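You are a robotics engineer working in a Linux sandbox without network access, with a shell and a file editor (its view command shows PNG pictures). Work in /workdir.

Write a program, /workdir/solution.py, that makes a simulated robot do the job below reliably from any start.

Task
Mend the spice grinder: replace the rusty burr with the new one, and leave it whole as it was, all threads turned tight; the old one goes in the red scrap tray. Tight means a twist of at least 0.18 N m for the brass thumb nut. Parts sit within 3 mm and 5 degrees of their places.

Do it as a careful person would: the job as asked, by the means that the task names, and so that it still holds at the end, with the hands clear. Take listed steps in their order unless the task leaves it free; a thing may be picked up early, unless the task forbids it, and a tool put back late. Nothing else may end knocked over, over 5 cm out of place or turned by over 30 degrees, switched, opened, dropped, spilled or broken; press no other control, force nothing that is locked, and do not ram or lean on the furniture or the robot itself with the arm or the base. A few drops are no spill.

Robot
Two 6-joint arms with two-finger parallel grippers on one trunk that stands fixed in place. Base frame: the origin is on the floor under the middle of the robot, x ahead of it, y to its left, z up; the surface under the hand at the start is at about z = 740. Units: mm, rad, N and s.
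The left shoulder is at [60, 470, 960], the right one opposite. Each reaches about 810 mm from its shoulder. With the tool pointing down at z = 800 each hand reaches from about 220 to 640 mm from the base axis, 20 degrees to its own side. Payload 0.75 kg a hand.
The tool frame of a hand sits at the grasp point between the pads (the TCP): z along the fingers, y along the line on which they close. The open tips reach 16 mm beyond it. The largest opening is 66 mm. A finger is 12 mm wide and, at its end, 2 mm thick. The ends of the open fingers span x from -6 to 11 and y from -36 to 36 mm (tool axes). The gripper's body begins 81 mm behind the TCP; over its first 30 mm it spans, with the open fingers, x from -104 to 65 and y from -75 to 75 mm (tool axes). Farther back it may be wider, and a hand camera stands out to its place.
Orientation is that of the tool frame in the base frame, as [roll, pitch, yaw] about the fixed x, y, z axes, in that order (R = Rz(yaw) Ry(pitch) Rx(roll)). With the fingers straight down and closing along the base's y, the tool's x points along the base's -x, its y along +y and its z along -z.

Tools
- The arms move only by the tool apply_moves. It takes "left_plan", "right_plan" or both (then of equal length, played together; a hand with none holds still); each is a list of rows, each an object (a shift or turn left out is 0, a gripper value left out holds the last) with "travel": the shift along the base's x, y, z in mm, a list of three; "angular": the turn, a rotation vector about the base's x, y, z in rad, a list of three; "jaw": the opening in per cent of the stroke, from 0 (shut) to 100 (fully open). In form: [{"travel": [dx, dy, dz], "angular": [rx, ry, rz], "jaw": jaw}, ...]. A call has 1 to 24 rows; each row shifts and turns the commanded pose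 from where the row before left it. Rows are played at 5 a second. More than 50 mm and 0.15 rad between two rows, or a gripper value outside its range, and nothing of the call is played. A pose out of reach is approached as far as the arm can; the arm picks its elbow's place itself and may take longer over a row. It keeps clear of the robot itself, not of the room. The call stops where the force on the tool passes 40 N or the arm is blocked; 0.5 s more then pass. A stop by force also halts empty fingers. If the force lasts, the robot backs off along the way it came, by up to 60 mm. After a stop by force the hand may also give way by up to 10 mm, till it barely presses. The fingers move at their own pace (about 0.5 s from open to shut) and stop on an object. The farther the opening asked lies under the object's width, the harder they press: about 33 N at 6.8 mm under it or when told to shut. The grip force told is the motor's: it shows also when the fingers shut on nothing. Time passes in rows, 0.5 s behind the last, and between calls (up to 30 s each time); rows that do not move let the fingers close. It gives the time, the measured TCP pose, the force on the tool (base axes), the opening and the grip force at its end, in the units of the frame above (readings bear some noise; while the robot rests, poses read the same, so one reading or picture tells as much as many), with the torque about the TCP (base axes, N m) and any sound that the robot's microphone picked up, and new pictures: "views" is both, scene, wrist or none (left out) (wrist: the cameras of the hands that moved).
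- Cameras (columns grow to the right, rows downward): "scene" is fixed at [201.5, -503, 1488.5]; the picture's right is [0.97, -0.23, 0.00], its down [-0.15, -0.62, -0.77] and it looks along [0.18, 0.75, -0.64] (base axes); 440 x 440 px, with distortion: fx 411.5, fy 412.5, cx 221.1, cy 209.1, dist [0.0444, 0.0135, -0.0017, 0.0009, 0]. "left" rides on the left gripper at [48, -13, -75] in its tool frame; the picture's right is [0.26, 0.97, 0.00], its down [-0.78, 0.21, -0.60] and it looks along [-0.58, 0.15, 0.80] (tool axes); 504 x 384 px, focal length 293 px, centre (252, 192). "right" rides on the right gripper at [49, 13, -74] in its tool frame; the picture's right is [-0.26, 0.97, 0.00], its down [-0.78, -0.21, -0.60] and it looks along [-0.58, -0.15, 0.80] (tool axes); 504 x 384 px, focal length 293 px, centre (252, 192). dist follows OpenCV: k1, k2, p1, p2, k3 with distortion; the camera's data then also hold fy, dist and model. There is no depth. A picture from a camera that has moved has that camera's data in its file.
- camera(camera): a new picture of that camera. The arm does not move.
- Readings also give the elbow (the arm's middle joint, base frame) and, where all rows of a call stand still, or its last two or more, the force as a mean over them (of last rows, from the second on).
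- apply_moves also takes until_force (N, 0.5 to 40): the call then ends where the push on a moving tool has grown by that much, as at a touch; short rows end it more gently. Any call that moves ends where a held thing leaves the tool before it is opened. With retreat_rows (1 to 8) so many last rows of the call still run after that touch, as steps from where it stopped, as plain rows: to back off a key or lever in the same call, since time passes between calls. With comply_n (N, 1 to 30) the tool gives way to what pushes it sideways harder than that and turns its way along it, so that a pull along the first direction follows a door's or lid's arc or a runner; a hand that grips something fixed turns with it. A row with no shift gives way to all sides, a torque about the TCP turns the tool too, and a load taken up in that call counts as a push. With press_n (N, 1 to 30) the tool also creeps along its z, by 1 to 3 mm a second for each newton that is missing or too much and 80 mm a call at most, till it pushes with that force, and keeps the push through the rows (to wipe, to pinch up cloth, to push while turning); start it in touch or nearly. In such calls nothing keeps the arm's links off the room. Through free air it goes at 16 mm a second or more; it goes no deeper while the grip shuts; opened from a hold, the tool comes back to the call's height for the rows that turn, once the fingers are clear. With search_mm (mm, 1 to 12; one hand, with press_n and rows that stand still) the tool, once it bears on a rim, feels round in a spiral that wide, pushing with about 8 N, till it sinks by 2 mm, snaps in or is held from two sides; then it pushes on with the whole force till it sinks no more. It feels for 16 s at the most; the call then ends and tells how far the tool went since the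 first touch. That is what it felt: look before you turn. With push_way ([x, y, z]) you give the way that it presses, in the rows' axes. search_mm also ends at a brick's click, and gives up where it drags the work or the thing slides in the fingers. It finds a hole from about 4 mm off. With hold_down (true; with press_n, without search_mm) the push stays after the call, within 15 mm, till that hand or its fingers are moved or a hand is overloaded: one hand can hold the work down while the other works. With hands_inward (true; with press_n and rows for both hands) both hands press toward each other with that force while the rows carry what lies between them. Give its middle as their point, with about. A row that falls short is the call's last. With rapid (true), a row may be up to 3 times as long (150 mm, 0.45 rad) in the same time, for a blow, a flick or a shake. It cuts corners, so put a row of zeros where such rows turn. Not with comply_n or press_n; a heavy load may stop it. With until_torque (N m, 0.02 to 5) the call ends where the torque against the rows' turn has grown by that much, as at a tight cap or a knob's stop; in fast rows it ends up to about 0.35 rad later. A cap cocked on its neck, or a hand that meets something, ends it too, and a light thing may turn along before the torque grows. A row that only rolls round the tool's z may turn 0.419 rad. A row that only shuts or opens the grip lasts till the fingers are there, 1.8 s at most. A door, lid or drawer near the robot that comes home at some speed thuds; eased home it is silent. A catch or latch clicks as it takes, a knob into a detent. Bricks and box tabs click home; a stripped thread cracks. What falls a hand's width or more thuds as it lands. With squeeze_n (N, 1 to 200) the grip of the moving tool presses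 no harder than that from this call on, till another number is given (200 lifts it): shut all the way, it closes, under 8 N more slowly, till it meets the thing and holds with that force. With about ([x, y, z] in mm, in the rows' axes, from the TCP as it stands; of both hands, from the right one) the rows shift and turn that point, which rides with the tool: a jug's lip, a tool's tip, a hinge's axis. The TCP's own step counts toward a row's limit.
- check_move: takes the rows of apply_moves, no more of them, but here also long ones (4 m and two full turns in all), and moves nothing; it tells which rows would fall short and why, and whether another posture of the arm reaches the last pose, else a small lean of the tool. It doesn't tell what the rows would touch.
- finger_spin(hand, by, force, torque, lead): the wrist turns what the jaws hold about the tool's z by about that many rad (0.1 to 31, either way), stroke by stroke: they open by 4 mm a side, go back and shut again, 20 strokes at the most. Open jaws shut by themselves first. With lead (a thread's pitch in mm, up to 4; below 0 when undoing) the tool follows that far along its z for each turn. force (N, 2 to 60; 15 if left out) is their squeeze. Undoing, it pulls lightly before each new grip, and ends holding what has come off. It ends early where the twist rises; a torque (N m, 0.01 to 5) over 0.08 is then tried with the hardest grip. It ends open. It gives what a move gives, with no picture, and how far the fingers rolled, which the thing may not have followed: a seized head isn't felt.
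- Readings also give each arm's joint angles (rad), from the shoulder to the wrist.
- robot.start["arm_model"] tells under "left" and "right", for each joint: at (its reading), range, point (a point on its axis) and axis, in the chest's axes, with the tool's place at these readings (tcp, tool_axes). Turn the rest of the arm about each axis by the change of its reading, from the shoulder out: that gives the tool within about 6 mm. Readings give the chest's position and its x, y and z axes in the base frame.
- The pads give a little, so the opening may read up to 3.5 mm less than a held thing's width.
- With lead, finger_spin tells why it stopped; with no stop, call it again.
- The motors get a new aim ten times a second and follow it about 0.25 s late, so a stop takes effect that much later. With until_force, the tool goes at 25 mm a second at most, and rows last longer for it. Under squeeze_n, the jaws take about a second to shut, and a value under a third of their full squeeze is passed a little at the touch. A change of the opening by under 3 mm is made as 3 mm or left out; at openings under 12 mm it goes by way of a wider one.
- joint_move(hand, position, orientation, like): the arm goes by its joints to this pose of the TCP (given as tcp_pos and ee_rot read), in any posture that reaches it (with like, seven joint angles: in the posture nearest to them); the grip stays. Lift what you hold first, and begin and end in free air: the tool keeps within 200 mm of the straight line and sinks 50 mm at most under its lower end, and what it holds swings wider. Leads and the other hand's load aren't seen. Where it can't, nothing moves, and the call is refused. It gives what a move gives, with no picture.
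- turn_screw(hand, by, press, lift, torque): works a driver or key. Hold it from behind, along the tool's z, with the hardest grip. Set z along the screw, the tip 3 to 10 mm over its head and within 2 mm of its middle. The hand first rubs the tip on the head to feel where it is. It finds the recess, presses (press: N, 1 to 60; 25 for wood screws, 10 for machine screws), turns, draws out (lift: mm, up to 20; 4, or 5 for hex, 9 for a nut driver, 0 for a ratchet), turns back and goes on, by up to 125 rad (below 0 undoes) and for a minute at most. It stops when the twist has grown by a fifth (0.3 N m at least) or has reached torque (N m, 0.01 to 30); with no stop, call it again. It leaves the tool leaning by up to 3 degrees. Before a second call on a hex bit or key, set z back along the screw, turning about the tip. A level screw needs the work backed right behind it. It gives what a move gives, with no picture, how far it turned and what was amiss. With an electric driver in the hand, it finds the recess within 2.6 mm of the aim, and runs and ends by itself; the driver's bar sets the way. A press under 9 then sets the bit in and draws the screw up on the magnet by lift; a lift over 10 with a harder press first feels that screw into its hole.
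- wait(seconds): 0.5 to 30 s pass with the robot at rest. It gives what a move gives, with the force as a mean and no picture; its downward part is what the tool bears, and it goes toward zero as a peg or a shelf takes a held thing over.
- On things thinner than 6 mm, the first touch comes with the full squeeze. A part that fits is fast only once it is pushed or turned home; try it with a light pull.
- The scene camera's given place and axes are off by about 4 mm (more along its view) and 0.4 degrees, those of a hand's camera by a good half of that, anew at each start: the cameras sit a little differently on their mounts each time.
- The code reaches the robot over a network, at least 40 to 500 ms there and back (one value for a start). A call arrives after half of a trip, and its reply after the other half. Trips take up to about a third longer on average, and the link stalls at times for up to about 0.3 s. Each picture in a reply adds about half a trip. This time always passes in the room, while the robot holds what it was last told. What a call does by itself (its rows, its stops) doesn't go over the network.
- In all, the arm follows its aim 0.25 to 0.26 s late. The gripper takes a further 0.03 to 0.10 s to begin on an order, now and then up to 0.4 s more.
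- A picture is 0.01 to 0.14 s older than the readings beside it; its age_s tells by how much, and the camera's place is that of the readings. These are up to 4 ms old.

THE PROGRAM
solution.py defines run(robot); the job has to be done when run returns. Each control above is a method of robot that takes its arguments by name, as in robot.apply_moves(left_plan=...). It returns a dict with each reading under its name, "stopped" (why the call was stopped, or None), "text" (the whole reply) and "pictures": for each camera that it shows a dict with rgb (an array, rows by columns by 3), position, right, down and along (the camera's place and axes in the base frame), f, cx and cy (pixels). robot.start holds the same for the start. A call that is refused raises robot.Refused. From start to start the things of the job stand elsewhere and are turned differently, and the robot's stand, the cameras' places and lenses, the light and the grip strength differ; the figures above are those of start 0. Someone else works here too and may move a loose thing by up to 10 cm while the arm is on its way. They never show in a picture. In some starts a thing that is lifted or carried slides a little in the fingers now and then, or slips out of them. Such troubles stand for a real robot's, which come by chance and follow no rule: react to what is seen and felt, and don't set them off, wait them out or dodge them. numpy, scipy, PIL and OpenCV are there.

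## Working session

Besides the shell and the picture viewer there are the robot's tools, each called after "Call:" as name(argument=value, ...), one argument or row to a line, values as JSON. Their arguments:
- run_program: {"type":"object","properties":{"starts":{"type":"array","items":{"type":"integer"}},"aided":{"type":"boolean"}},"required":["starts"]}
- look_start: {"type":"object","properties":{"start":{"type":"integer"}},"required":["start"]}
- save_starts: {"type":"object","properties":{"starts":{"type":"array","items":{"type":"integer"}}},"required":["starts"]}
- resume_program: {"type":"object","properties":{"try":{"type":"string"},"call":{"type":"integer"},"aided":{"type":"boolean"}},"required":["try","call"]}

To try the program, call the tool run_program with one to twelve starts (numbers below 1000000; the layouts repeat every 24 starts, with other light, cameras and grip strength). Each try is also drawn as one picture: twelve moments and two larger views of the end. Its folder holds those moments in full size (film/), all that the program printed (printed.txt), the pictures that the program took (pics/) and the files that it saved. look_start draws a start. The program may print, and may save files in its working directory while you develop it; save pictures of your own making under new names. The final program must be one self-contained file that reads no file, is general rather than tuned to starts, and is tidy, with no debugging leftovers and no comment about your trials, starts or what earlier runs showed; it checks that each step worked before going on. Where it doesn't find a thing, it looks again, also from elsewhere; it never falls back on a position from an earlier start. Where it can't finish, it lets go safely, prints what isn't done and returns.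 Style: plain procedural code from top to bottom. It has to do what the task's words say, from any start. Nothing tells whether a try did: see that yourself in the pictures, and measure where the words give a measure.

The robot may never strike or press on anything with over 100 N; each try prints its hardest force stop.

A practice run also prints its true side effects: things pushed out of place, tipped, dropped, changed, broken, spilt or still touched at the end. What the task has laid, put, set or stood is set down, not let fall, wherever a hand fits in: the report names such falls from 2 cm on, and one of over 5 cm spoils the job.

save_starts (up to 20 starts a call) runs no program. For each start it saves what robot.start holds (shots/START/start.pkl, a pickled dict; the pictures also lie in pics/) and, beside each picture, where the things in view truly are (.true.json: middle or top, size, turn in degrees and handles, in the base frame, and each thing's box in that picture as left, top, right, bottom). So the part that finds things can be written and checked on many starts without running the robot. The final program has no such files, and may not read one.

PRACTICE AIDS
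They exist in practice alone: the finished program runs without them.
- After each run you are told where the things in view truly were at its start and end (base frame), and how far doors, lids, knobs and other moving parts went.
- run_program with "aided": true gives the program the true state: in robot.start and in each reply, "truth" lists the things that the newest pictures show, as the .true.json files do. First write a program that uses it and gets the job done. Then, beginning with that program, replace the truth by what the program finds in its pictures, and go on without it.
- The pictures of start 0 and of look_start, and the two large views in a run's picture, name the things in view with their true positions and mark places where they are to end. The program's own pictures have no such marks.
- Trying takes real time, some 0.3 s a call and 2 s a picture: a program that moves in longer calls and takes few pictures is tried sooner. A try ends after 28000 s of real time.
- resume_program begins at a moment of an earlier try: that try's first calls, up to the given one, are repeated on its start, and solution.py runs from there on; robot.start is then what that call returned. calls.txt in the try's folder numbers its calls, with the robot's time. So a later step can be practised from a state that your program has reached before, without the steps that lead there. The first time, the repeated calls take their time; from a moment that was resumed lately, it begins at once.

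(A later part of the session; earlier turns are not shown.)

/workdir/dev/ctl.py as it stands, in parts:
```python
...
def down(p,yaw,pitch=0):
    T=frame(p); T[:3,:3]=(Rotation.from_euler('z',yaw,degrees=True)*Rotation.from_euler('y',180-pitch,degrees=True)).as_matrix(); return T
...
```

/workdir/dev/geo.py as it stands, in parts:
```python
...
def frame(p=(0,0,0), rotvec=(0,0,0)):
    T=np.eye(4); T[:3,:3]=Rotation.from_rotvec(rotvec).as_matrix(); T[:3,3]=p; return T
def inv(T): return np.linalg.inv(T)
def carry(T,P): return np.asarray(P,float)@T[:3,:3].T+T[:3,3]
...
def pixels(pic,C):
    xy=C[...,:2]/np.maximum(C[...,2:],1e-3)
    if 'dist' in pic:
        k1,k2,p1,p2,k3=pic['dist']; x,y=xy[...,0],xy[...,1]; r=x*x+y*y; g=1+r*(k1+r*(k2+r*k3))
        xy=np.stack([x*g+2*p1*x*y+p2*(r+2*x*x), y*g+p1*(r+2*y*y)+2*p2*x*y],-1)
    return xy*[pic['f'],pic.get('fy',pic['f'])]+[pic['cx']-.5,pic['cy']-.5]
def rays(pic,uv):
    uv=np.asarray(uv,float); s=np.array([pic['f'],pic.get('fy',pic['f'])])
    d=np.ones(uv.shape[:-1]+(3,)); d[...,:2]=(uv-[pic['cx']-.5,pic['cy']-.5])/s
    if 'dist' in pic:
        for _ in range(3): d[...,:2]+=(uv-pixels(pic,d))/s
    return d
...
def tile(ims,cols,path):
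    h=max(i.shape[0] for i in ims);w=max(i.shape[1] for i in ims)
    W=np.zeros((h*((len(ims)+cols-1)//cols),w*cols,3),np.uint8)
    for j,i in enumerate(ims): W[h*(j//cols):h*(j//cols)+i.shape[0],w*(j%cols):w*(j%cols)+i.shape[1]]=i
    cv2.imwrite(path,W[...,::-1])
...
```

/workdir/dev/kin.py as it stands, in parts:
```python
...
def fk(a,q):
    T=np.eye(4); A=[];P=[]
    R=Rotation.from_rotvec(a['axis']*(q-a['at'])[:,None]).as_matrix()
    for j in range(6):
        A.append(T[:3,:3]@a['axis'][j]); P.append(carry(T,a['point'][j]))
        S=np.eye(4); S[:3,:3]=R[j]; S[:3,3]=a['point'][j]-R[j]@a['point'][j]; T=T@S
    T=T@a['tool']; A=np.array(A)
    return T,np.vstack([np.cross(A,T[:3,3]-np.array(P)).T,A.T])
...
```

View /tmp/a.png

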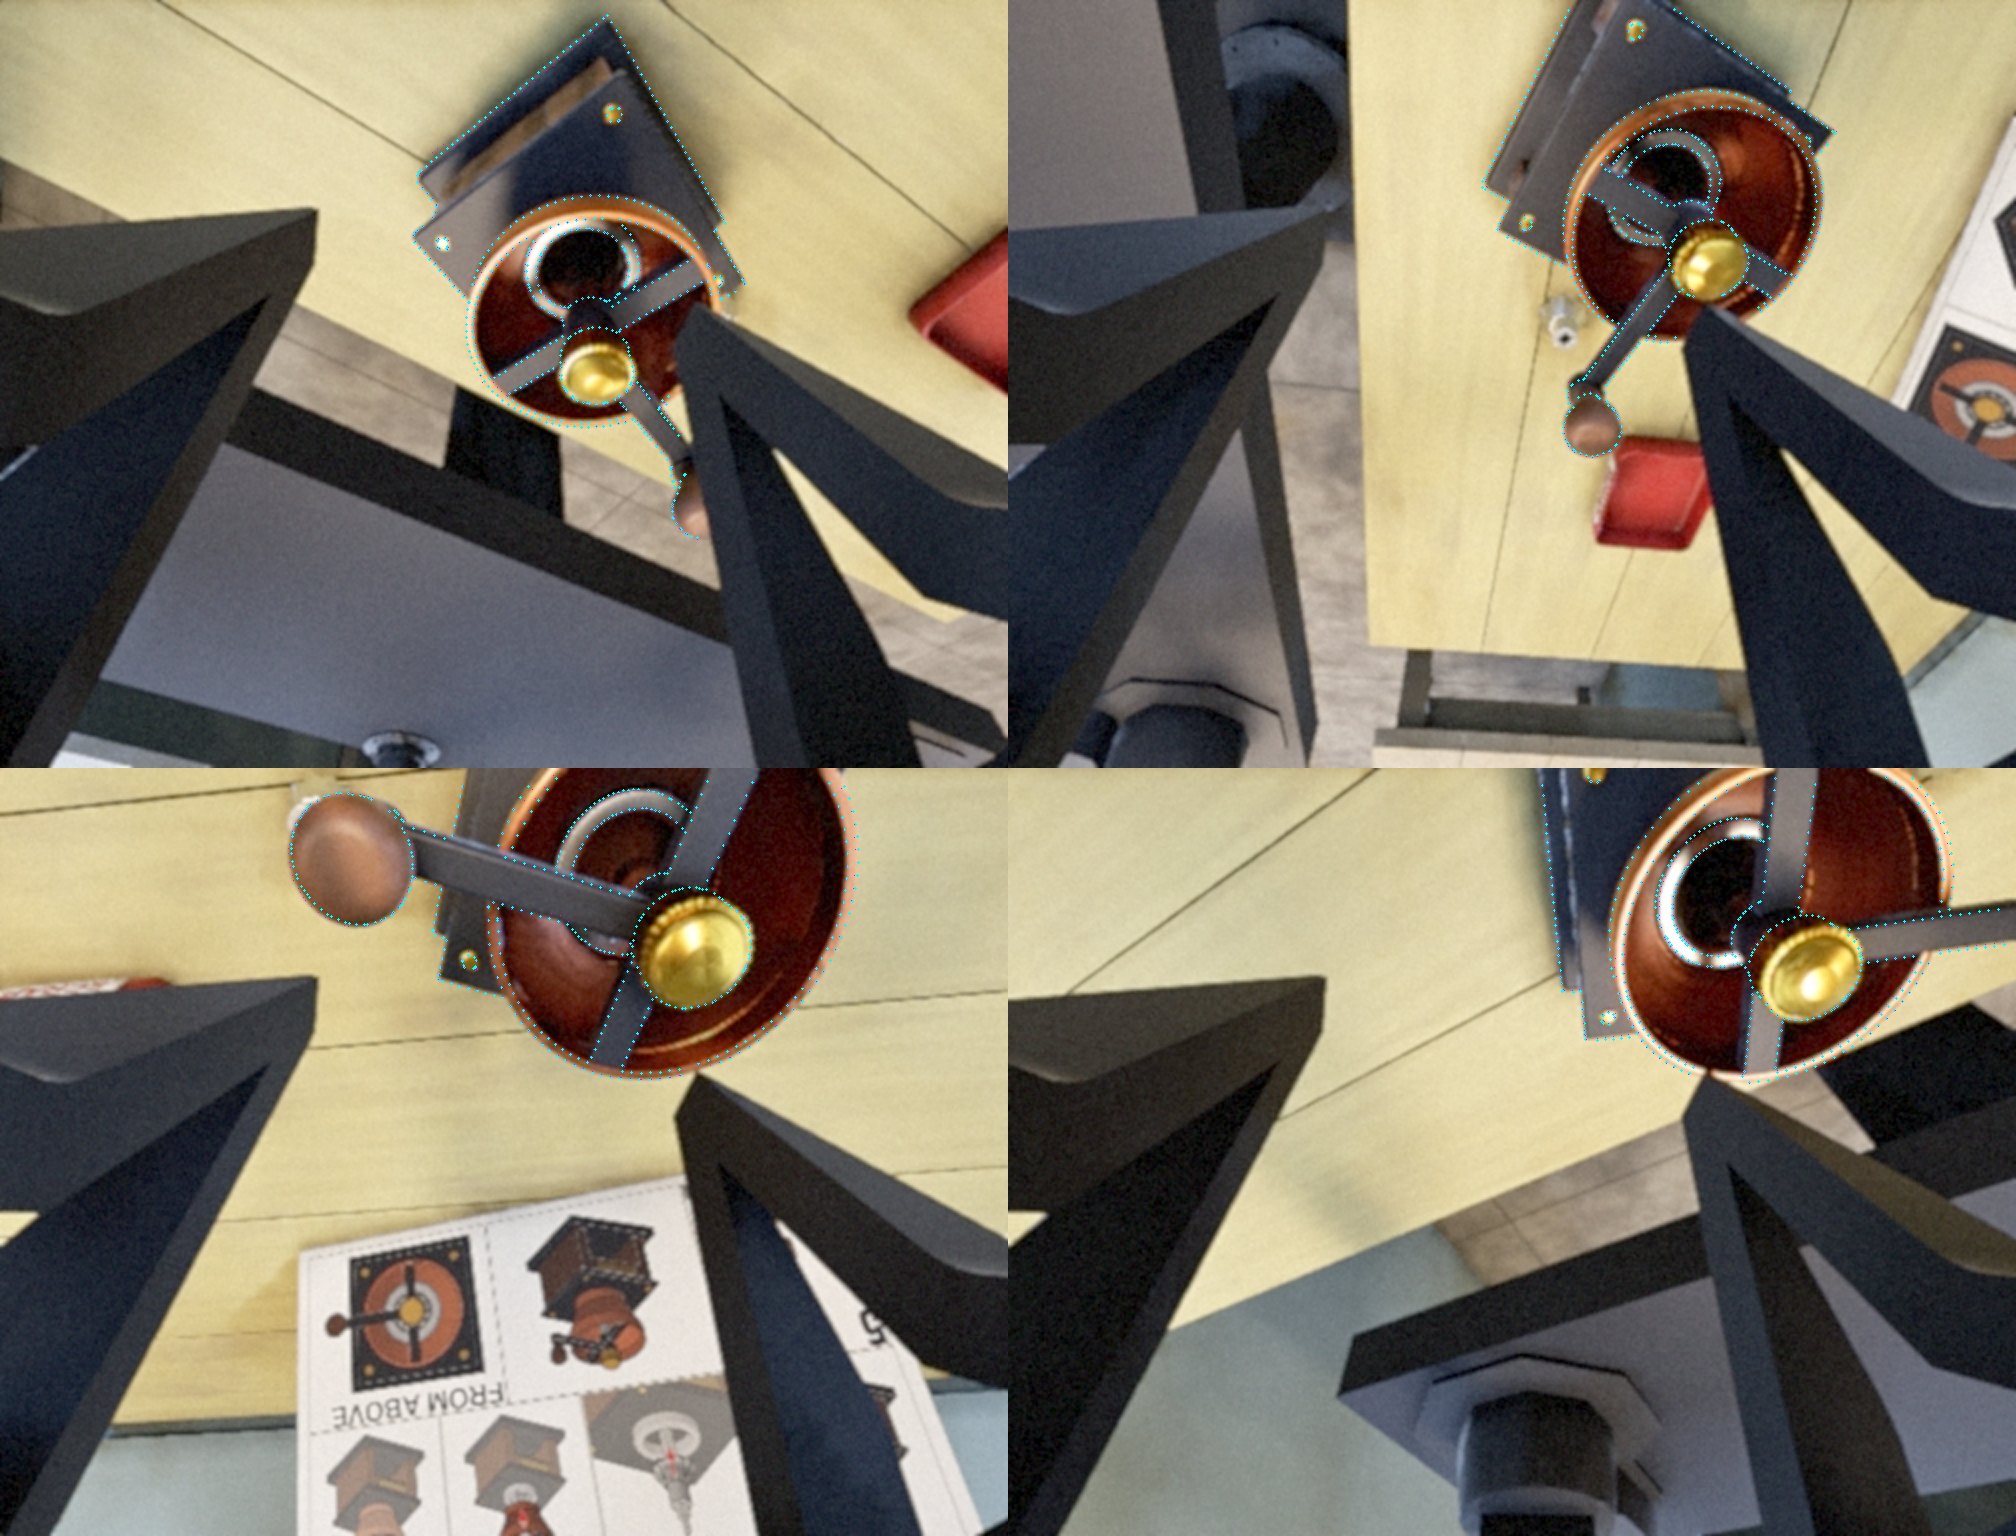

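```bash
cd /workdir/dev; cat > t12.py <<'E'
import pickle
from kin import *; from m1 import *
OUT,d=pickle.load(open('cal2.pkl','rb'))
B={0:(557,253),10:(399,55),38:(382,25)}; ims=[]
for (s,h),D in OUT.items():
    x=D['x']; a=D['kin']; C=[]
    for v in D['V']:
        F=fk(a,v['q']+x[:6])[0]@inv(fk(a,v['q'])[0])@v['F']; T=v['Tc']@frame(x[12:15],x[6:9])@inv(F)
        c=carry(T,[*B[s],760]); u=pixels(v['pic'],c).round().astype(int)
        if 25<u[0]<479 and 25<u[1]<359 and not v['mask'][u[1],u[0]]: C.append(cv2.resize(v['pic']['rgb'][u[1]-25:u[1]+25,u[0]-25:u[0]+25],None,fx=4,fy=4,interpolation=cv2.INTER_CUBIC))
    ims+=C[:6]
tile(ims,9,'/tmp/a.png')
L=pickle.load(open('../runs/012_start10/log.pkl','rb')); ims=[]
for i in (132,134,136,138,140,142):
    r=L[i]; pic=r['pictures']['left']; u=pixels(pic,carry(r['T'],[0,0,145])).round().astype(int); u=np.maximum(u,80)
    ims.append(cv2.resize((255*(pic['rgb'][u[1]-80:u[1]+80,u[0]-80:u[0]+80]/255)**.7).astype(np.uint8),None,fx=3.5,fy=3.5,interpolation=cv2.INTER_CUBIC))
tile(ims,3,'/tmp/b.png')
E
python3 t12.py
```

```text
(no output)
```

View /tmp/a.png

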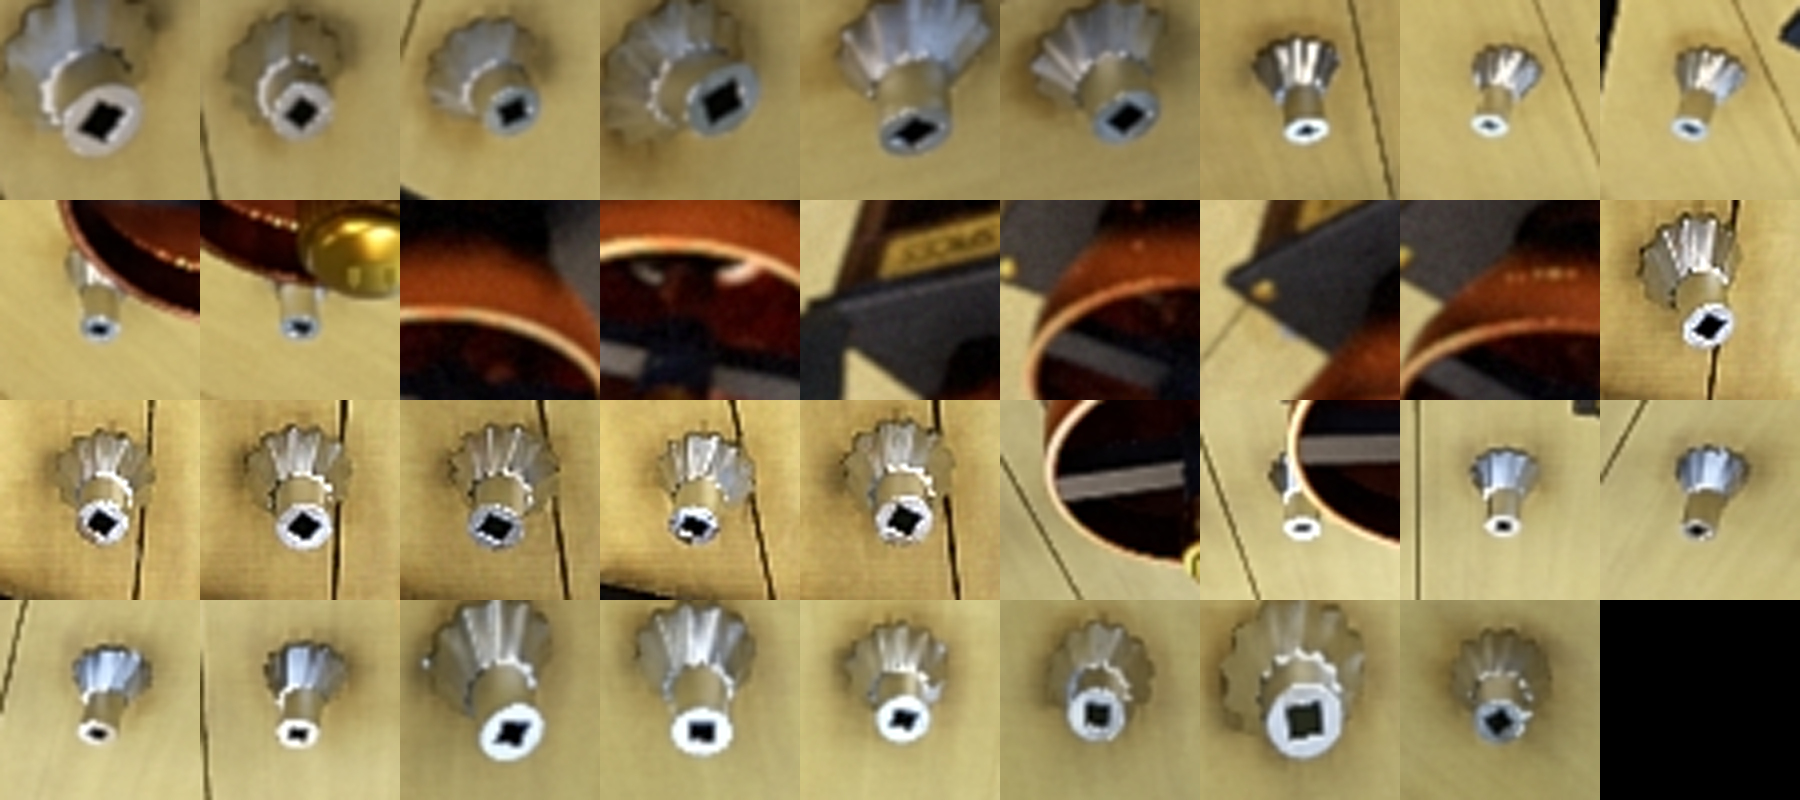

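View /tmp/b.png

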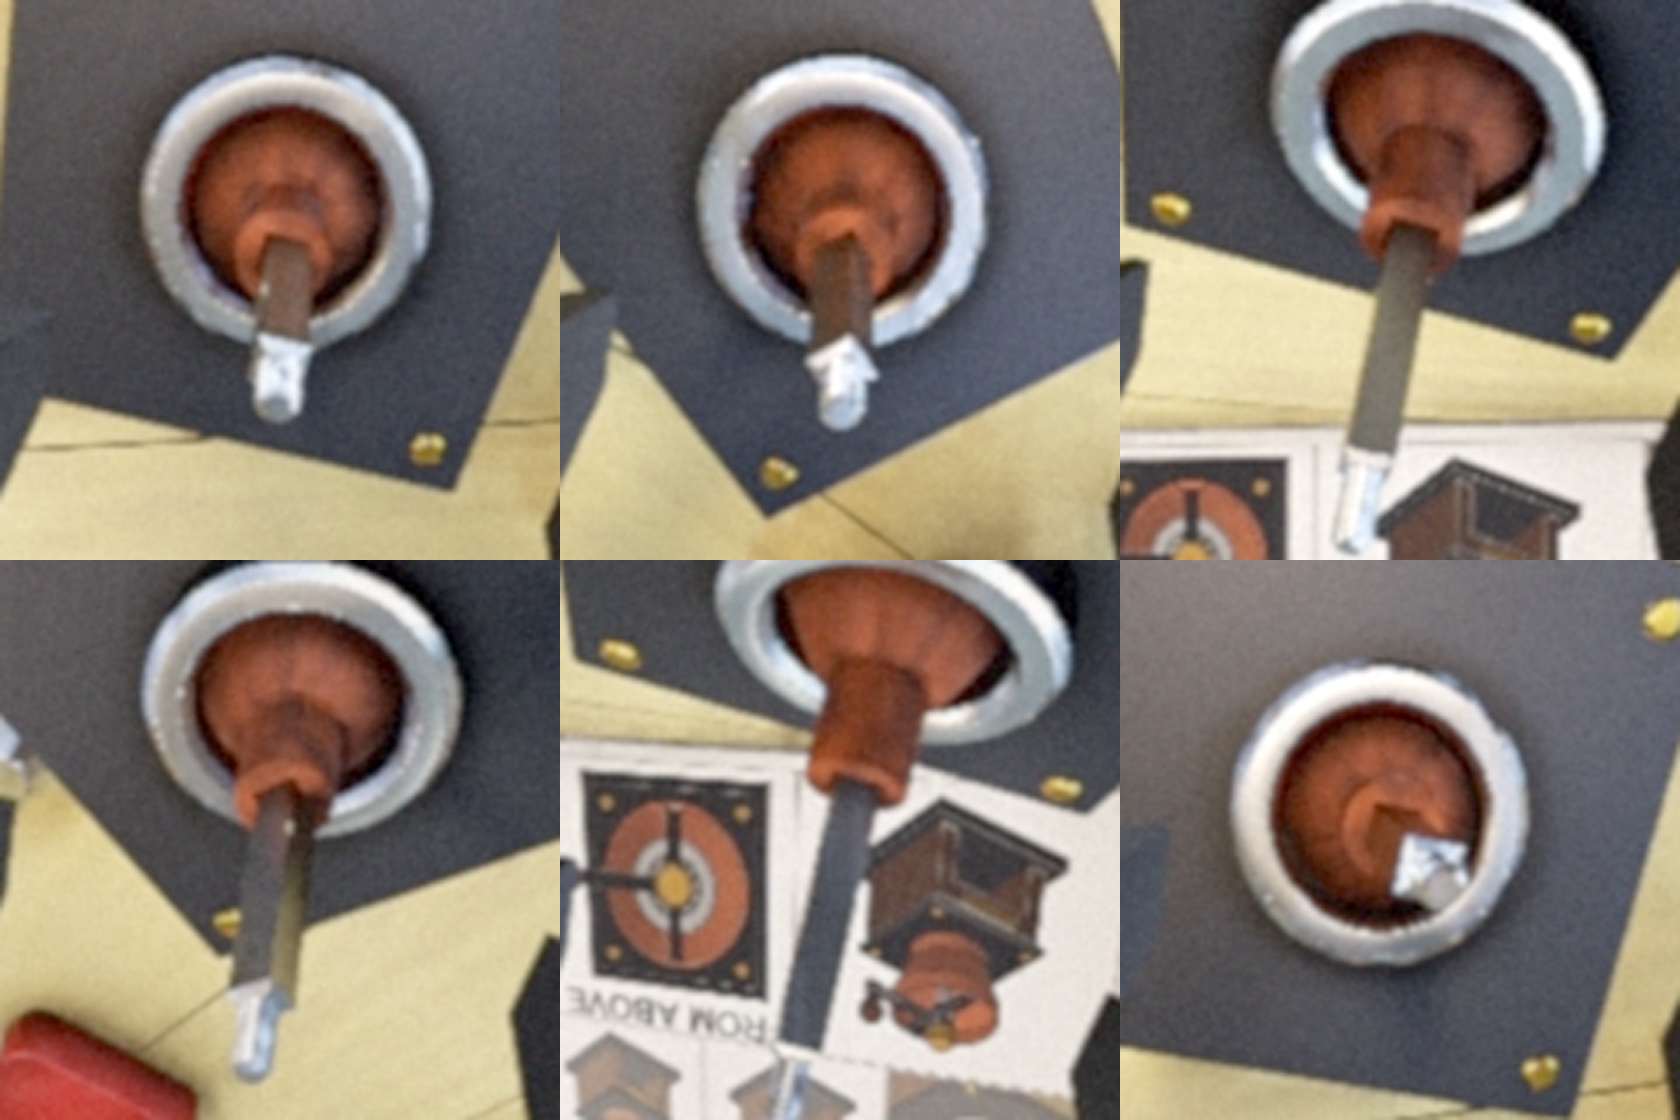

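```bash
cd /workdir; ls runs/013_start0 runs/013_start0/pics | head -20; head -8 runs/013_start0/calls.txt; df -h . | tail -1; du -sh runs; python3 - <<'E'
import pickle
D=pickle.load(open('runs/013_start0/log.pkl','rb')); r=D['log'][0]
print({k:v for k,v in r['pictures']['left'].items() if k!='rgb'}); print(r['truth'][:2])
L=pickle.load(open('runs/012_start10/log.pkl','rb'))
for i in (61,62,86,115): print(L[i]['text'])
import scipy,numpy,cv2,sys; print(scipy.__version__,numpy.__version__,cv2.__version__,sys.version)
E
```

```text
runs/013_start0:
calls.txt
film
film.png
log.pkl
pics
printed.txt
solution.py

runs/013_start0/pics:
000_left.json
000_left.png
000_right.json
000_right.png
000_scene.json
000_scene.png
006_left.json
006_left.png
010_left.json
010_left.png
1 2.9 s apply_moves
2 8.5 s apply_moves
3 10.7 s apply_moves
4 11.6 s apply_moves
5 11.8 s camera
6 13.8 s apply_moves
7 14.7 s apply_moves
8 14.9 s camera
/dev/vda        252G  2.0G   80G   3% /
240M	runs
{'position': array([ 542. ,  418.2, 1058.4]), 'right': array([ 0.8363, -0.5426, -0.0781]), 'down': array([-0.3376, -0.6219,  0.7066]), 'along': array([-0.432 , -0.5645, -0.7033]), 'f': 293.3, 'cx': 252.0, 'cy': 192.0, 'age_s': 0.03}
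[{'name': 'spice grinder base', 'centre': [362.0, 90.0, 838.0], 'size': [140.0, 140.0, 196.0], 'yaw': -132.0, 'tilt': 0, 'foot_top_z': [740.0, 936.0]}, {'name': 'new burr', 'centre': [557.0, 253.0, 758.0], 'size': [36.0, 36.0, 36.0], 'yaw': 128.0, 'tilt': 0, 'foot_top_z': [740.0, 776.0]}]
t: 132.4
left_tcp_pos: [415.5, 194.3, 954.5]
left_ee_rot: [3.1, 0.016, -1.164]
left_wrist_force: [1.3, -1.1, -1.1]
left_moment: [0.04, -0.01, -0.03]
left_width: 25.0
left_grip_force: 33.2
left_joint angles: [0.648, 0.368, 0.0, 1.417, 0.03, 1.389, 2.618]
left_elbow: [191.1, 371.1, 1218.1]
right_tcp_pos: [375.6, -401.9, 1004.7]
right_ee_rot: [3.124, -0.01, -3.138]
right_wrist_force: [0.2, -0.2, -0.4]
right_moment: [0.0, 0.01, 0.02]
right_width: 66.0
right_grip_force: 0.1
right_joint angles: [0.201, -0.096, 0.0, 1.869, 0.021, 1.377, 0.192]
right_elbow: [89.9, -463.8, 1264.0]
left joints allow a turn about the tool's z of: [5.585, -0.349]
chest position: [-0.1, -0.0, 959.9]
chest axes: [[1.0, 0.0, 0.0], [0.0, 1.0, 0.0], [0.0, 0.0, 1.0]]
t: 133.9
left_tcp_pos: [415.5, 193.9, 978.3]
left_ee_rot: [3.098, 0.018, -1.162]
left_wrist_force: [-0.8, -0.6, -2.2]
left_moment: [0.0, -0.03, -0.01]
left_width: 25.0
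left_grip_force: 32.9
left_joint angles: [0.648, 0.356, 0.0, 1.358, 0.03, 1.463, 2.623]
left_elbow: [188.1, 373.0, 1220.9]
right_tcp_pos: [375.6, -401.9, 1004.7]
right_ee_rot: [3.124, -0.01, -3.138]
right_wrist_force: [-0.1, 0.1, 0.5]
right_moment: [0.01, 0.02, -0.02]
right_width: 66.0
right_grip_force: 0.1
right_joint angles: [0.201, -0.096, 0.0, 1.869, 0.021, 1.377, 0.192]
right_elbow: [89.9, -463.8, 1264.0]
left joints allow a turn about the tool's z of: [5.585, -0.349]
chest position: [-0.1, -0.0, 959.9]
chest axes: [[1.0, 0.0, 0.0], [0.0, 1.0, 0.0], [0.0, 0.0, 1.0]]
t: 162.9
left_tcp_pos: [406.8, 170.2, 923.4]
left_ee_rot: [3.133, 0.002, 1.18]
left_wrist_force: [0.8, -0.6, 3.1]
left_mean force: [0.16, 0.09, 1.76]
left_moment: [0.07, -0.07, 0.0]
left_width: 11.2
left_grip_force: 32.9
left_joint angles: [0.714, 0.396, 0.0, 1.482, -0.002, 1.255, -1.248]
left_elbow: [188.9, 358.0, 1213.9]
right_tcp_pos: [375.6, -401.9, 1004.7]
right_ee_rot: [3.122, -0.011, -3.138]
right_wrist_force: [0.2, -0.6, -0.3]
right_mean force: [0.07, 0.13, 0.05]
right_moment: [0.02, 0.0, -0.03]
right_width: 66.0
right_grip_force: 0.1
right_joint angles: [0.201, -0.096, 0.0, 1.869, 0.021, 1.377, 0.192]
right_elbow: [89.9, -463.8, 1264.0]
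left joints allow a turn about the tool's z of: [1.745, -4.189]
chest position: [-0.1, -0.0, 959.9]
chest axes: [[1.0, 0.0, 0.0], [0.0, 1.0, 0.0], [0.0, 0.0, 1.0]]
stops so far: 1, the hardest at 47 N
t: 198.4
left_tcp_pos: [415.3, 196.1, 928.3]
left_ee_rot: [-3.14, -0.019, 2.747]
left_wrist_force: [5.7, -6.4, -6.7]
left_moment: [-0.13, -0.13, 0.02]
left_width: 20.0
left_grip_force: 32.5
left_joint angles: [0.654, 0.377, 0.0, 1.496, 0.007, 1.288, 0.257]
left_elbow: [191.9, 369.0, 1217.0]
right_tcp_pos: [375.6, -401.9, 1004.7]
right_ee_rot: [3.122, -0.011, -3.138]
right_wrist_force: [-0.9, 0.1, -0.2]
right_moment: [0.03, 0.01, 0.03]
right_width: 66.0
right_grip_force: 0.0
right_joint angles: [0.201, -0.096, 0.0, 1.869, 0.021, 1.377, 0.192]
right_elbow: [89.9, -463.8, 1264.0]
left joints allow a turn about the tool's z of: [3.316, -2.793]
chest position: [0.1, -0.1, 959.9]
chest axes: [[1.0, 0.0, -0.0002], [0.0, 1.0, 0.0001], [0.0002, -0.0001, 1.0]]
stops so far: 1, the hardest at 47 N
1.16.1 2.3.5 4.12.0 3.13.15 (main, Aug  5 2026, 12:25:43) [GCC 15.3.0]
```

```bash
mkdir -p /workdir/src; cd /workdir/src; cat > a_geo.py <<'E'
"""Mend the spice grinder: take it apart, swap the burr and build it up again.

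Things are found by matching solid models of them to the hand cameras' pictures. The grinder
also serves as the gauge that tells how far each arm's joints lie from their readings.
Poses are 4 x 4 matrices in the base frame; units are mm, rad and N.
"""
from itertools import product
from types import SimpleNamespace

import cv2
import numpy as np
from scipy.ndimage import gaussian_filter1d
from scipy.spatial import ConvexHull
from scipy.spatial.transform import Rotation

TABLE = 740.0           # height of the table top
WRIST = 200.0           # the wrist's centre lies this far behind the TCP
REACH = 597.0           # and is kept within this distance of the shoulder
STROKE = 66.0           # widest opening of the fingers
STUD_TOP = 196.0        # heights on the grinder: the end of the threaded stud,
SHOULDER = 182.0        # and the end of the square shaft below it
JOINTS = [0, 1, 3, 4, 5, 6]                                 # the readings that are real joints
FRICTION = np.array([6, 11, 10.5, 8, 1.5, 5.5]) * 1e-3      # how far each joint trails its aim


class Trouble(Exception):
    """A step did not work out; the text says what is amiss."""


# ---------------------------------------------------------------- poses and fitting

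inv = np.linalg.inv
norm = np.linalg.norm


def frame(place=(0, 0, 0), turn=(0, 0, 0)):
    pose = np.eye(4)
    pose[:3, :3] = cv2.Rodrigues(np.array(turn, float))[0]
    pose[:3, 3] = place
    return pose


def upright(place, yaw):
    return frame(place, (0, 0, yaw))


def pointing_down(place, yaw, pitch=0.0):
    """A tool pose whose fingers point down, swung by pitch toward the bearing yaw."""
    return upright(place, yaw) @ frame(turn=(0, np.pi - pitch, 0))


def raised(pose, height):
    return frame((0, 0, height)) @ pose


def turned_about(point, turn):
    return frame(point, turn) @ frame(-np.asarray(point))


def carry(pose, points):
    return np.asarray(points, float) @ pose[:3, :3].T + pose[:3, 3]


def gap(start, goal):
    """The shift and the turn, in base axes, that lead from one pose to another."""
    turn = Rotation.from_matrix(goal[:3, :3] @ start[:3, :3].T).as_rotvec()
    return np.r_[goal[:3, 3] - start[:3, 3], turn]


def yaw_of(pose):
    return np.arctan2(pose[1, 0], pose[0, 0])


def tilt_of(pose):
    return np.arccos(min(1.0, pose[2, 2]))


def angle_about(axis, start, goal):
    return np.arctan2(axis @ np.cross(start, goal), start @ goal - (start @ axis) * (goal @ axis))


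def refine(misses, values, spread, scale, weight):
    """Robust least squares; the values are expected within their spread of zero."""
    for _ in range(4):
        miss = misses(values)
        slope = np.array([misses(values + step) - miss for step in np.diag(spread * 1e-3)]) * 1e3
        weighted = slope * weight / (1 + (miss / scale) ** 2)
        values = values - spread * np.linalg.solve(weighted @ slope.T + np.eye(len(values)),
                                                   weighted @ miss + values / spread)
    return values


# ---------------------------------------------------------------- solid models

PALETTE = {
    "table": (185, 165, 90), "iron": (35, 35, 40), "brass": (170, 130, 30),
    "copper": (120, 45, 15), "rim": (190, 135, 85), "bowl": (60, 14, 6), "knob": (100, 55, 35),
    "steel": (165, 168, 175), "mirror": (160, 148, 95), "rust": (105, 48, 28),
    "red": (140, 20, 20), "black": (10, 10, 12),
}
COLOURS = np.array(list(PALETTE.values()), np.float32)


def lathe(paint, profile, at=(0, 0)):
    """A surface turned about an upright axis, from (radius, height) pairs."""
    return SimpleNamespace(paint=list(PALETTE).index(paint), faces=None,
                           profile=np.array(profile, float), centre=np.array([*at, 0.0]))


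def block(paint, corners):
    """A convex solid with eight corners, listed as by itertools.product."""
    corners = np.array(corners, float)
    faces = np.unique(ConvexHull(corners).equations.round(7), axis=0)
    return SimpleNamespace(paint=list(PALETTE).index(paint), faces=faces, corners=corners)


def box(paint, xs, ys, zs):
    return block(paint, list(product(xs, ys, zs)))


def pillar(paint, half, low, high):
    return box(paint, (-half, half), (-half, half), (low, high))


def first_hit(solid, origin, rays):
    """How far along each ray the solid is met; infinite where it is missed."""
    if solid.faces is not None:
        along = rays @ solid.faces[:, :3].T
        depth = -(solid.faces[:, :3] @ origin + solid.faces[:, 3]) / along
        enter = np.where(along < 0, depth, -np.inf).max(1)
        leave = np.where(along >= 0, depth, np.inf).min(1)
        return np.where((0 < enter) & (enter < leave), enter, np.inf)
    (x, y, z), (dx, dy, dz) = origin - solid.centre, rays.T
    best = np.full(len(rays), np.inf)
    for (r0, z0), (r1, z1) in zip(solid.profile, solid.profile[1:]):
        if z0 == z1:
            depth = (z0 - z) / dz
            radius = np.hypot(x + depth * dx, y + depth * dy)
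            hits = [(depth, (radius - r0) * (radius - r1) <= 0)]
        else:
            flare = (r1 - r0) / (z1 - z0)
            radius = r0 + flare * (z - z0)
            a = dx * dx + dy * dy - (flare * dz) ** 2
            b = x * dx + y * dy - radius * flare * dz
            root = np.sqrt(b * b - a * (x * x + y * y - radius * radius))
            hits = [(depth, (z + depth * dz - z0) * (z + depth * dz - z1) <= 0)
                    for depth in ((-b - root) / a, (-b + root) / a)]
        for depth, inside in hits:
            best = np.where(inside & (0 < depth) & (depth < best), depth, best)
    return best


def cast(eye, scene, rays):
    """Depth and paint met by rays from a camera; the scene is a list of (solids, pose)."""
    depth, paint = np.full(len(rays), np.inf), np.zeros(len(rays), int)
    for solids, pose in scene:
        local = inv(pose) @ eye
        turned = rays @ local[:3, :3].T
        for solid in solids:
            with np.errstate(all="ignore"):
                hit = first_hit(solid, local[:3, 3], turned)
            paint[hit < depth] = solid.paint
            depth = np.minimum(depth, hit)
    return depth, paint


def outline(eye, scene):
    """Points on all edges and silhouettes of a scene, each with a neighbour along its line."""
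    steps = (np.arange(32)[:, None] + 0.5) / 32
    angles = np.arange(96) * np.pi / 48
    pairs = []
    for solids, pose in scene:
        for solid in solids:
            if solid.faces is not None:
                lines = [solid.corners[[a, a + b]] for a in range(8) for b in (1, 2, 4)
                         if not a & b]
            else:
                lines = []
                x, y, z = carry(inv(pose), eye[:3, 3]) - solid.centre
                for (r0, z0), (r1, z1) in zip(solid.profile, solid.profile[1:]):
                    if z0 != z1:
                        ratio = (r0 + (r1 - r0) / (z1 - z0) * (z - z0)) / max(np.hypot(x, y), 1e-6)
                        sides = np.arctan2(y, x) + np.arccos(np.clip(ratio, -1, 1)) * np.r_[-1, 1]
                        lines += list(np.stack([ring(r0, z0, sides), ring(r1, z1, sides)], 1)
                                      + solid.centre)
                pairs += [carry(pose, solid.centre + [ring(r, h, angles), ring(r, h, angles + 0.01)])
                          for r, h in solid.profile if r > 0]
            pairs += [carry(pose, [a + steps * (b - a), a + (steps + 0.01) * (b - a)])
                      for a, b in lines]
    return np.concatenate(pairs, 1)


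def ring(radius, height, angles):
    return np.column_stack([radius * np.cos(angles), radius * np.sin(angles),
                            np.full(len(angles), height)])


E
cat > b_parts.py <<'E'
# ---------------------------------------------------------------- the things of the job

def thing(name, solids, low, high, **more):
    """A thing whose origin is the middle of its foot; low and high bound it."""
    return SimpleNamespace(name=name, solids=solids, low=np.array(low, float),
                           high=np.array(high, float), pose=None, place="table", **more)


def burr(name, body, top, tint):
    solids = [lathe(body, [(17, 0), (17, 3), (10.5, 18), (9, 18), (9, 36)]),
              lathe(top, [(9, 36), (0, 36)]), pillar("black", 4.5, 35, 36.05)]
    return thing(name, solids, (-18, -18, 0), (18, 18, 36), tint=tint, seat=100, folds=4,
                 grip_height=28, grip_width=18, grip_yaws=range(0, 360, 15), bore=(0, 36))


def make_things():
    """Each part has its seat's height on the shaft, its symmetry and its place to be gripped."""
    screws = [lathe("brass", [(3.1, 100), (3.1, 100.8), (0, 102)], at)
              for at in product((-50.3, 50.3), repeat=2)]
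    base = thing("grinder", screws + [
        pillar("iron", 70, 0, 14), pillar("iron", 57, 14, 91), pillar("iron", 61.5, 91, 100),
        lathe("iron", [(29.5, 100), (29.5, 110)]),
        lathe("steel", [(29.5, 110), (28, 111.3), (22.8, 111.3), (22.8, 108)]),
        pillar("iron", 4, 100, SHOULDER - 0.5), pillar("steel", 4, SHOULDER - 0.5, SHOULDER),
        lathe("steel", [(3, SHOULDER), (3, STUD_TOP), (0, STUD_TOP)]),
    ], (-70, -70, 0), (70, 70, 100), tint="copper", folds=1)
    hopper = thing("hopper", [
        lathe("iron", [(34, 0), (34, 12), (31, 12)]),
        lathe("copper", [(33, 12), (43.4, 32), (52.9, 51), (52.9, 67.3)]),
        lathe("rim", [(52.9, 67.3), (50.1, 67.3)]),
        lathe("bowl", [(50.1, 67.3), (50.1, 51), (40.6, 32), (30, 12), (30, 0)]),
        box("iron", (-5.8, 5.8), (-49, 49), (65, 67.5)),
        lathe("iron", [(11, 57), (11, 72), (0, 72)]),
    ], (-53, -53, 0), (53, 53, 72), tint="copper", seat=100, folds=2,
        grip_height=66, grip_width=20, grip_yaws=(90, 270), bore=(57, 72))
    crank = thing("crank", [
        lathe("iron", [(11.4, 0), (11.4, 12), (0, 12)]),
        box("iron", (0, 85), (-5.7, 5.7), (6.5, 10)),
        lathe("iron", [(9, 6.5), (9, 14), (0, 14)], (85, 0)),
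        lathe("knob", [(6, 14), (9, 22), (12.5, 29), (13, 33), (11, 38), (6, 41.3), (0, 42)],
              (85, 0)),
    ], (-12, -13, 0), (98, 13, 42), tint="iron", seat=172, folds=1,
        grip_height=10.5, grip_width=22, grip_yaws=(0, 180), bore=(0, 12))
    nut = thing("thumb nut", [
        lathe("brass", [(13.4, 0), (13.4, 14.5), (11, 15.5), (9, 18.5), (5, 20.5), (0, 21)]),
    ], (-14, -14, 0), (14, 14, 21), tint="brass", seat=184, folds=0,
        grip_height=10.5, grip_width=26, grip_yaws=range(0, 360, 30), bore=(0, 12))
    tray = thing("scrap tray", [box("red", (-64, 64), (-49, 49), (0, 30))],
                 (-65, -50, 0), (65, 50, 30), tint="red", folds=2)
    old = burr("rusty burr", "rust", "rust", "copper")
    new = burr("new burr", "mirror", "steel", "steel")
    for part in (old, hopper, crank, nut):
        part.place = "grinder"
    return SimpleNamespace(base=base, hopper=hopper, crank=crank, nut=nut, tray=tray,
                           old=old, new=new, things=[base, old, new, hopper, crank, nut, tray])


def grinder(job):
    """The base and the parts that are on it."""
    return [job.base] + [part for part in job.things if part.place == "grinder"]


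def scene_of(things):
    return [(item.solids, item.pose) for item in things if item.pose is not None]


def finger_corners(width, side, sections):
    """Corners of a finger between cross-sections (z, x range, y range outside the pad)."""
    return [(x, side * (width / 2 + y), z) for z, xs, ys in sections for y in ys for x in xs]


FINGER_TIP = (16.4, (-1.5, 8.4), (0.1, 1.8))
FINGER = (FINGER_TIP, (-45, (-22.8, 21), (5.8, 27.9)))
FINGER_COVERS = ((FINGER_TIP, (-62, (-28.7, 24.5), (7, 35))),
                 ((-24, (0, 24), (0, 32)), (-40, (0, 30), (0, 36)), (-58, (-20, 30), (4, 36))))


E
cat > c_arm.py <<'E'
# ---------------------------------------------------------------- the arms

def make_arm(robot, name):
    start, model = robot.start, robot.start["arm_model"][name]
    chest, end = np.eye(4), np.eye(4)
    chest[:3, :3], chest[:3, 3] = np.transpose(start["chest axes"]), start["chest position"]
    end[:3, :3] = Rotation.from_matrix(np.transpose(model["tool_axes"])).as_matrix()
    end[:3, 3] = model["tcp"]
    axes = np.array(model["axis"])[JOINTS] @ chest[:3, :3].T
    arm = SimpleNamespace(
        robot=robot, name=name, side=1 if name == "left" else -1,
        at=np.array(model["at"])[JOINTS], limits=np.array(model["range"])[JOINTS],
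        axes=axes / norm(axes, axis=1)[:, None], end=chest @ end,
        points=carry(chest, np.array(model["point"])[JOINTS]),
        offsets=np.zeros(6), mount=np.zeros(6), slack=np.zeros(6), held=None, grip=None)
    take_readings(arm, start)
    picture, camera = start["pictures"][name], np.eye(4)
    camera[:3, :3] = Rotation.from_matrix(
        np.column_stack([picture["right"], picture["down"], picture["along"]])).as_matrix()
    camera[:3, 3] = picture["position"]
    arm.camera = inv(arm.read) @ camera
    return arm


def take_readings(arm, reply):
    key = arm.name + "_"
    turn = Rotation.from_euler("xyz", reply[key + "ee_rot"]).as_rotvec()
    arm.read = frame(reply[key + "tcp_pos"], turn)
    arm.angles = np.array(reply[key + "joint angles"])[JOINTS]
    arm.force, arm.moment = np.array(reply[key + "wrist_force"]), np.array(reply[key + "moment"])
    arm.width, arm.stopped = reply[key + "width"], reply.get("stopped")
    if arm.held:
        arm.held.pose = tool(arm) @ arm.grip


def forward(arm, angles, joints=6):
    """The tool's pose at these joint angles."""
    pose = np.eye(4)
    for j in range(joints):
        pose = pose @ turned_about(arm.points[j], arm.axes[j] * (angles[j] - arm.at[j]))
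    return pose @ arm.end


def tool(arm, moment=None):
    """Where the tool truly is, or was in a picture: the readings with the joints' offsets."""
    moment = moment or arm
    return forward(arm, moment.angles + arm.offsets) @ inv(forward(arm, moment.angles)) @ moment.read


def stretch(arm, pose):
    return norm(carry(pose, (0, 0, -WRIST)) - arm.points[1])


def solve(arm, pose):
    """Joint angles for a tool pose, with the elbow up and the wrist bent down."""
    shoulder, elbow = arm.points[1], arm.points[2]
    upper, fore = elbow - shoulder, carry(arm.end, (0, 0, -WRIST)) - elbow
    bend = (stretch(arm, pose) ** 2 - upper @ upper - fore @ fore) / (2 * norm(upper) * norm(fore))
    bent = angle_about(arm.axes[2], upper, fore)
    angles = arm.at.copy()
    angles[2] += np.sign(bent) * np.arccos(np.clip(bend, -1, 1)) - bent
    for j, column in ((0, None), (1, None), (3, 2), (4, 2), (5, 0)):
        now = forward(arm, angles)
        axis = (forward(arm, angles, j) @ inv(arm.end))[:3, :3] @ arm.axes[j]
        start, goal = (carry(p, (0, 0, -WRIST)) - shoulder if column is None else p[:3, column]
                       for p in (now, pose))
        angles[j] += angle_about(axis, start, goal)
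    return (angles + np.pi) % (2 * np.pi) - np.pi


def reachable(arm, pose):
    if not 230 < stretch(arm, pose) <= REACH:
        return False
    angles = solve(arm, pose) - arm.offsets
    inside = (arm.limits[:, 0] + 0.12 < angles) & (angles < arm.limits[:, 1] - 0.12)
    return inside.all() and abs(angles[3]) < 1.2 and angles[4] > 0.3


def bearing(arm, point):
    return np.arctan2(point[1] - arm.points[1][1], point[0] - arm.points[1][0])


def within_reach(arm, pose):
    """The pose, leaned toward the shoulder about the held part's foot as far as reach demands."""
    pivot = (pose @ arm.grip if arm.held else pose)[:3, 3]
    way = bearing(arm, pivot)
    lean = turned_about(pivot, 0.005 * np.array([np.sin(way), -np.cos(way), 0]))
    for _ in range(120):
        if stretch(arm, pose) <= REACH + 2:
            break
        pose = lean @ pose
    return pose


def play(arm, rows, **options):
    for first in range(0, len(rows), 24):
        plan = {arm.name + "_plan": rows[first:first + 24]}
        take_readings(arm, arm.robot.apply_moves(**plan, **options))
        if arm.stopped:
            arm.slack = np.zeros(6)
            break


def rows_for(step, count=1):
    part = np.asarray(step, float) / count
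    return [{"travel": part[:3].tolist(), "angular": part[3:].tolist()}] * count


def set_jaw(arm, width, **options):
    play(arm, [{"jaw": min(100.0, 100 * width / STROKE)}] * 2, **options)


def course(arm, start, goal, step):
    """Joint angles along a straight line, the tool turning the way its joints allow."""
    first, last = solve(arm, start), solve(arm, goal)
    turn = max(abs(last - first).max(), norm(gap(start, goal)[3:]))
    count = int(max(2, np.ceil(norm(goal[:3, 3] - start[:3, 3]) / step), np.ceil(turn / 0.1)))
    angles = []
    for share in np.arange(1, count + 1) / count:
        pose = forward(arm, first + share * (last - first))
        pose[:3, 3] = start[:3, 3] + share * (goal[:3, 3] - start[:3, 3])
        angles.append(solve(arm, within_reach(arm, pose)))
    return angles


def move(arm, *goals, step=40, **options):
    """Go through poses, aiming each joint ahead by part of what friction holds it back."""
    start, slack, rows = tool(arm), arm.slack, []
    before = solve(arm, start)
    aim = forward(arm, before - arm.offsets + slack)
    for goal in goals:
        goal = within_reach(arm, goal)
        for angles in course(arm, start, goal, step):
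            turning = abs(angles - before) > 1e-3
            slack = slack + 0.4 * turning * (0.7 * FRICTION * np.sign(angles - before) - slack)
            last, aim = aim, forward(arm, angles - arm.offsets + slack)
            shift = gap(last, aim)
            rows += rows_for(shift, int(max(norm(shift[:3]) / 49, norm(shift[3:]) / 0.145)) + 1)
            before = angles
        start = goal
    arm.slack = slack
    play(arm, rows, **options)


def nudge(arm, step, **options):
    """A small shift and turn, with part of the friction taken up in joints that reverse."""
    now = tool(arm)
    before = solve(arm, now)
    wanted = solve(arm, frame(step[:3]) @ turned_about(now[:3, 3], step[3:]) @ now) - before
    turning = abs(wanted) > np.array([1, 1, 1, 2, 1, 3]) * 0.7e-3
    ahead = wanted + 0.3 * turning * (FRICTION * np.sign(wanted) - arm.slack)
    read, slack = arm.angles, arm.slack
    play(arm, rows_for(gap(forward(arm, read), forward(arm, read + ahead)), 3), **options)
    if not arm.stopped:
        arm.slack = np.clip(slack + ahead - (arm.angles - read), -FRICTION, FRICTION)


def settle(arm, goal, tolerance=0.8, tries=5):
    """Bring the tool onto a pose in free air; tell how far off it stays."""
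    goal = within_reach(arm, goal)
    for _ in range(tries):
        error = gap(tool(arm), goal)
        if norm(error[:3]) < tolerance and norm(error[3:]) < 0.01 * tolerance:
            break
        if norm(error[:3]) > 6 or norm(error[3:]) > 0.05:
            move(arm, goal, step=10)
        else:
            nudge(arm, 0.7 * error)
    return norm(gap(tool(arm), goal)[:3])


E
cat > /tmp/t.py <<'E'
import pickle,time
exec(open('a_geo.py').read()+open('b_parts.py').read()+open('c_arm.py').read())
np.set_printoptions(precision=3,suppress=True)
s=pickle.load(open('../shots/1/start.pkl','rb'))
rng=np.random.default_rng(0)
for n in('left','right'):
    a=make_arm(SimpleNamespace(start=s),n); E=[]; t=time.time()
    for i in range(200):
        T=pointing_down([rng.uniform(240,600),a.side*rng.uniform(0,600),rng.uniform(760,1100)],rng.uniform(-3,3),rng.uniform(0,.7))
        if reachable(a,T): E.append(gap(forward(a,solve(a,T)),T))
    print(len(E),abs(np.array(E)).max(0),time.time()-t, solve(a,a.read)-a.angles)
E
python3 /tmp/t.py
```

```text
143 [0.401 0.308 0.138 0.002 0.002 0.   ] 0.31282615661621094 [ 0.     0.001 -0.002  0.    -0.     0.   ]
137 [0.412 0.261 0.163 0.002 0.002 0.001] 0.34770894050598145 [-0.     0.    -0.001  0.001  0.     0.   ]
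```

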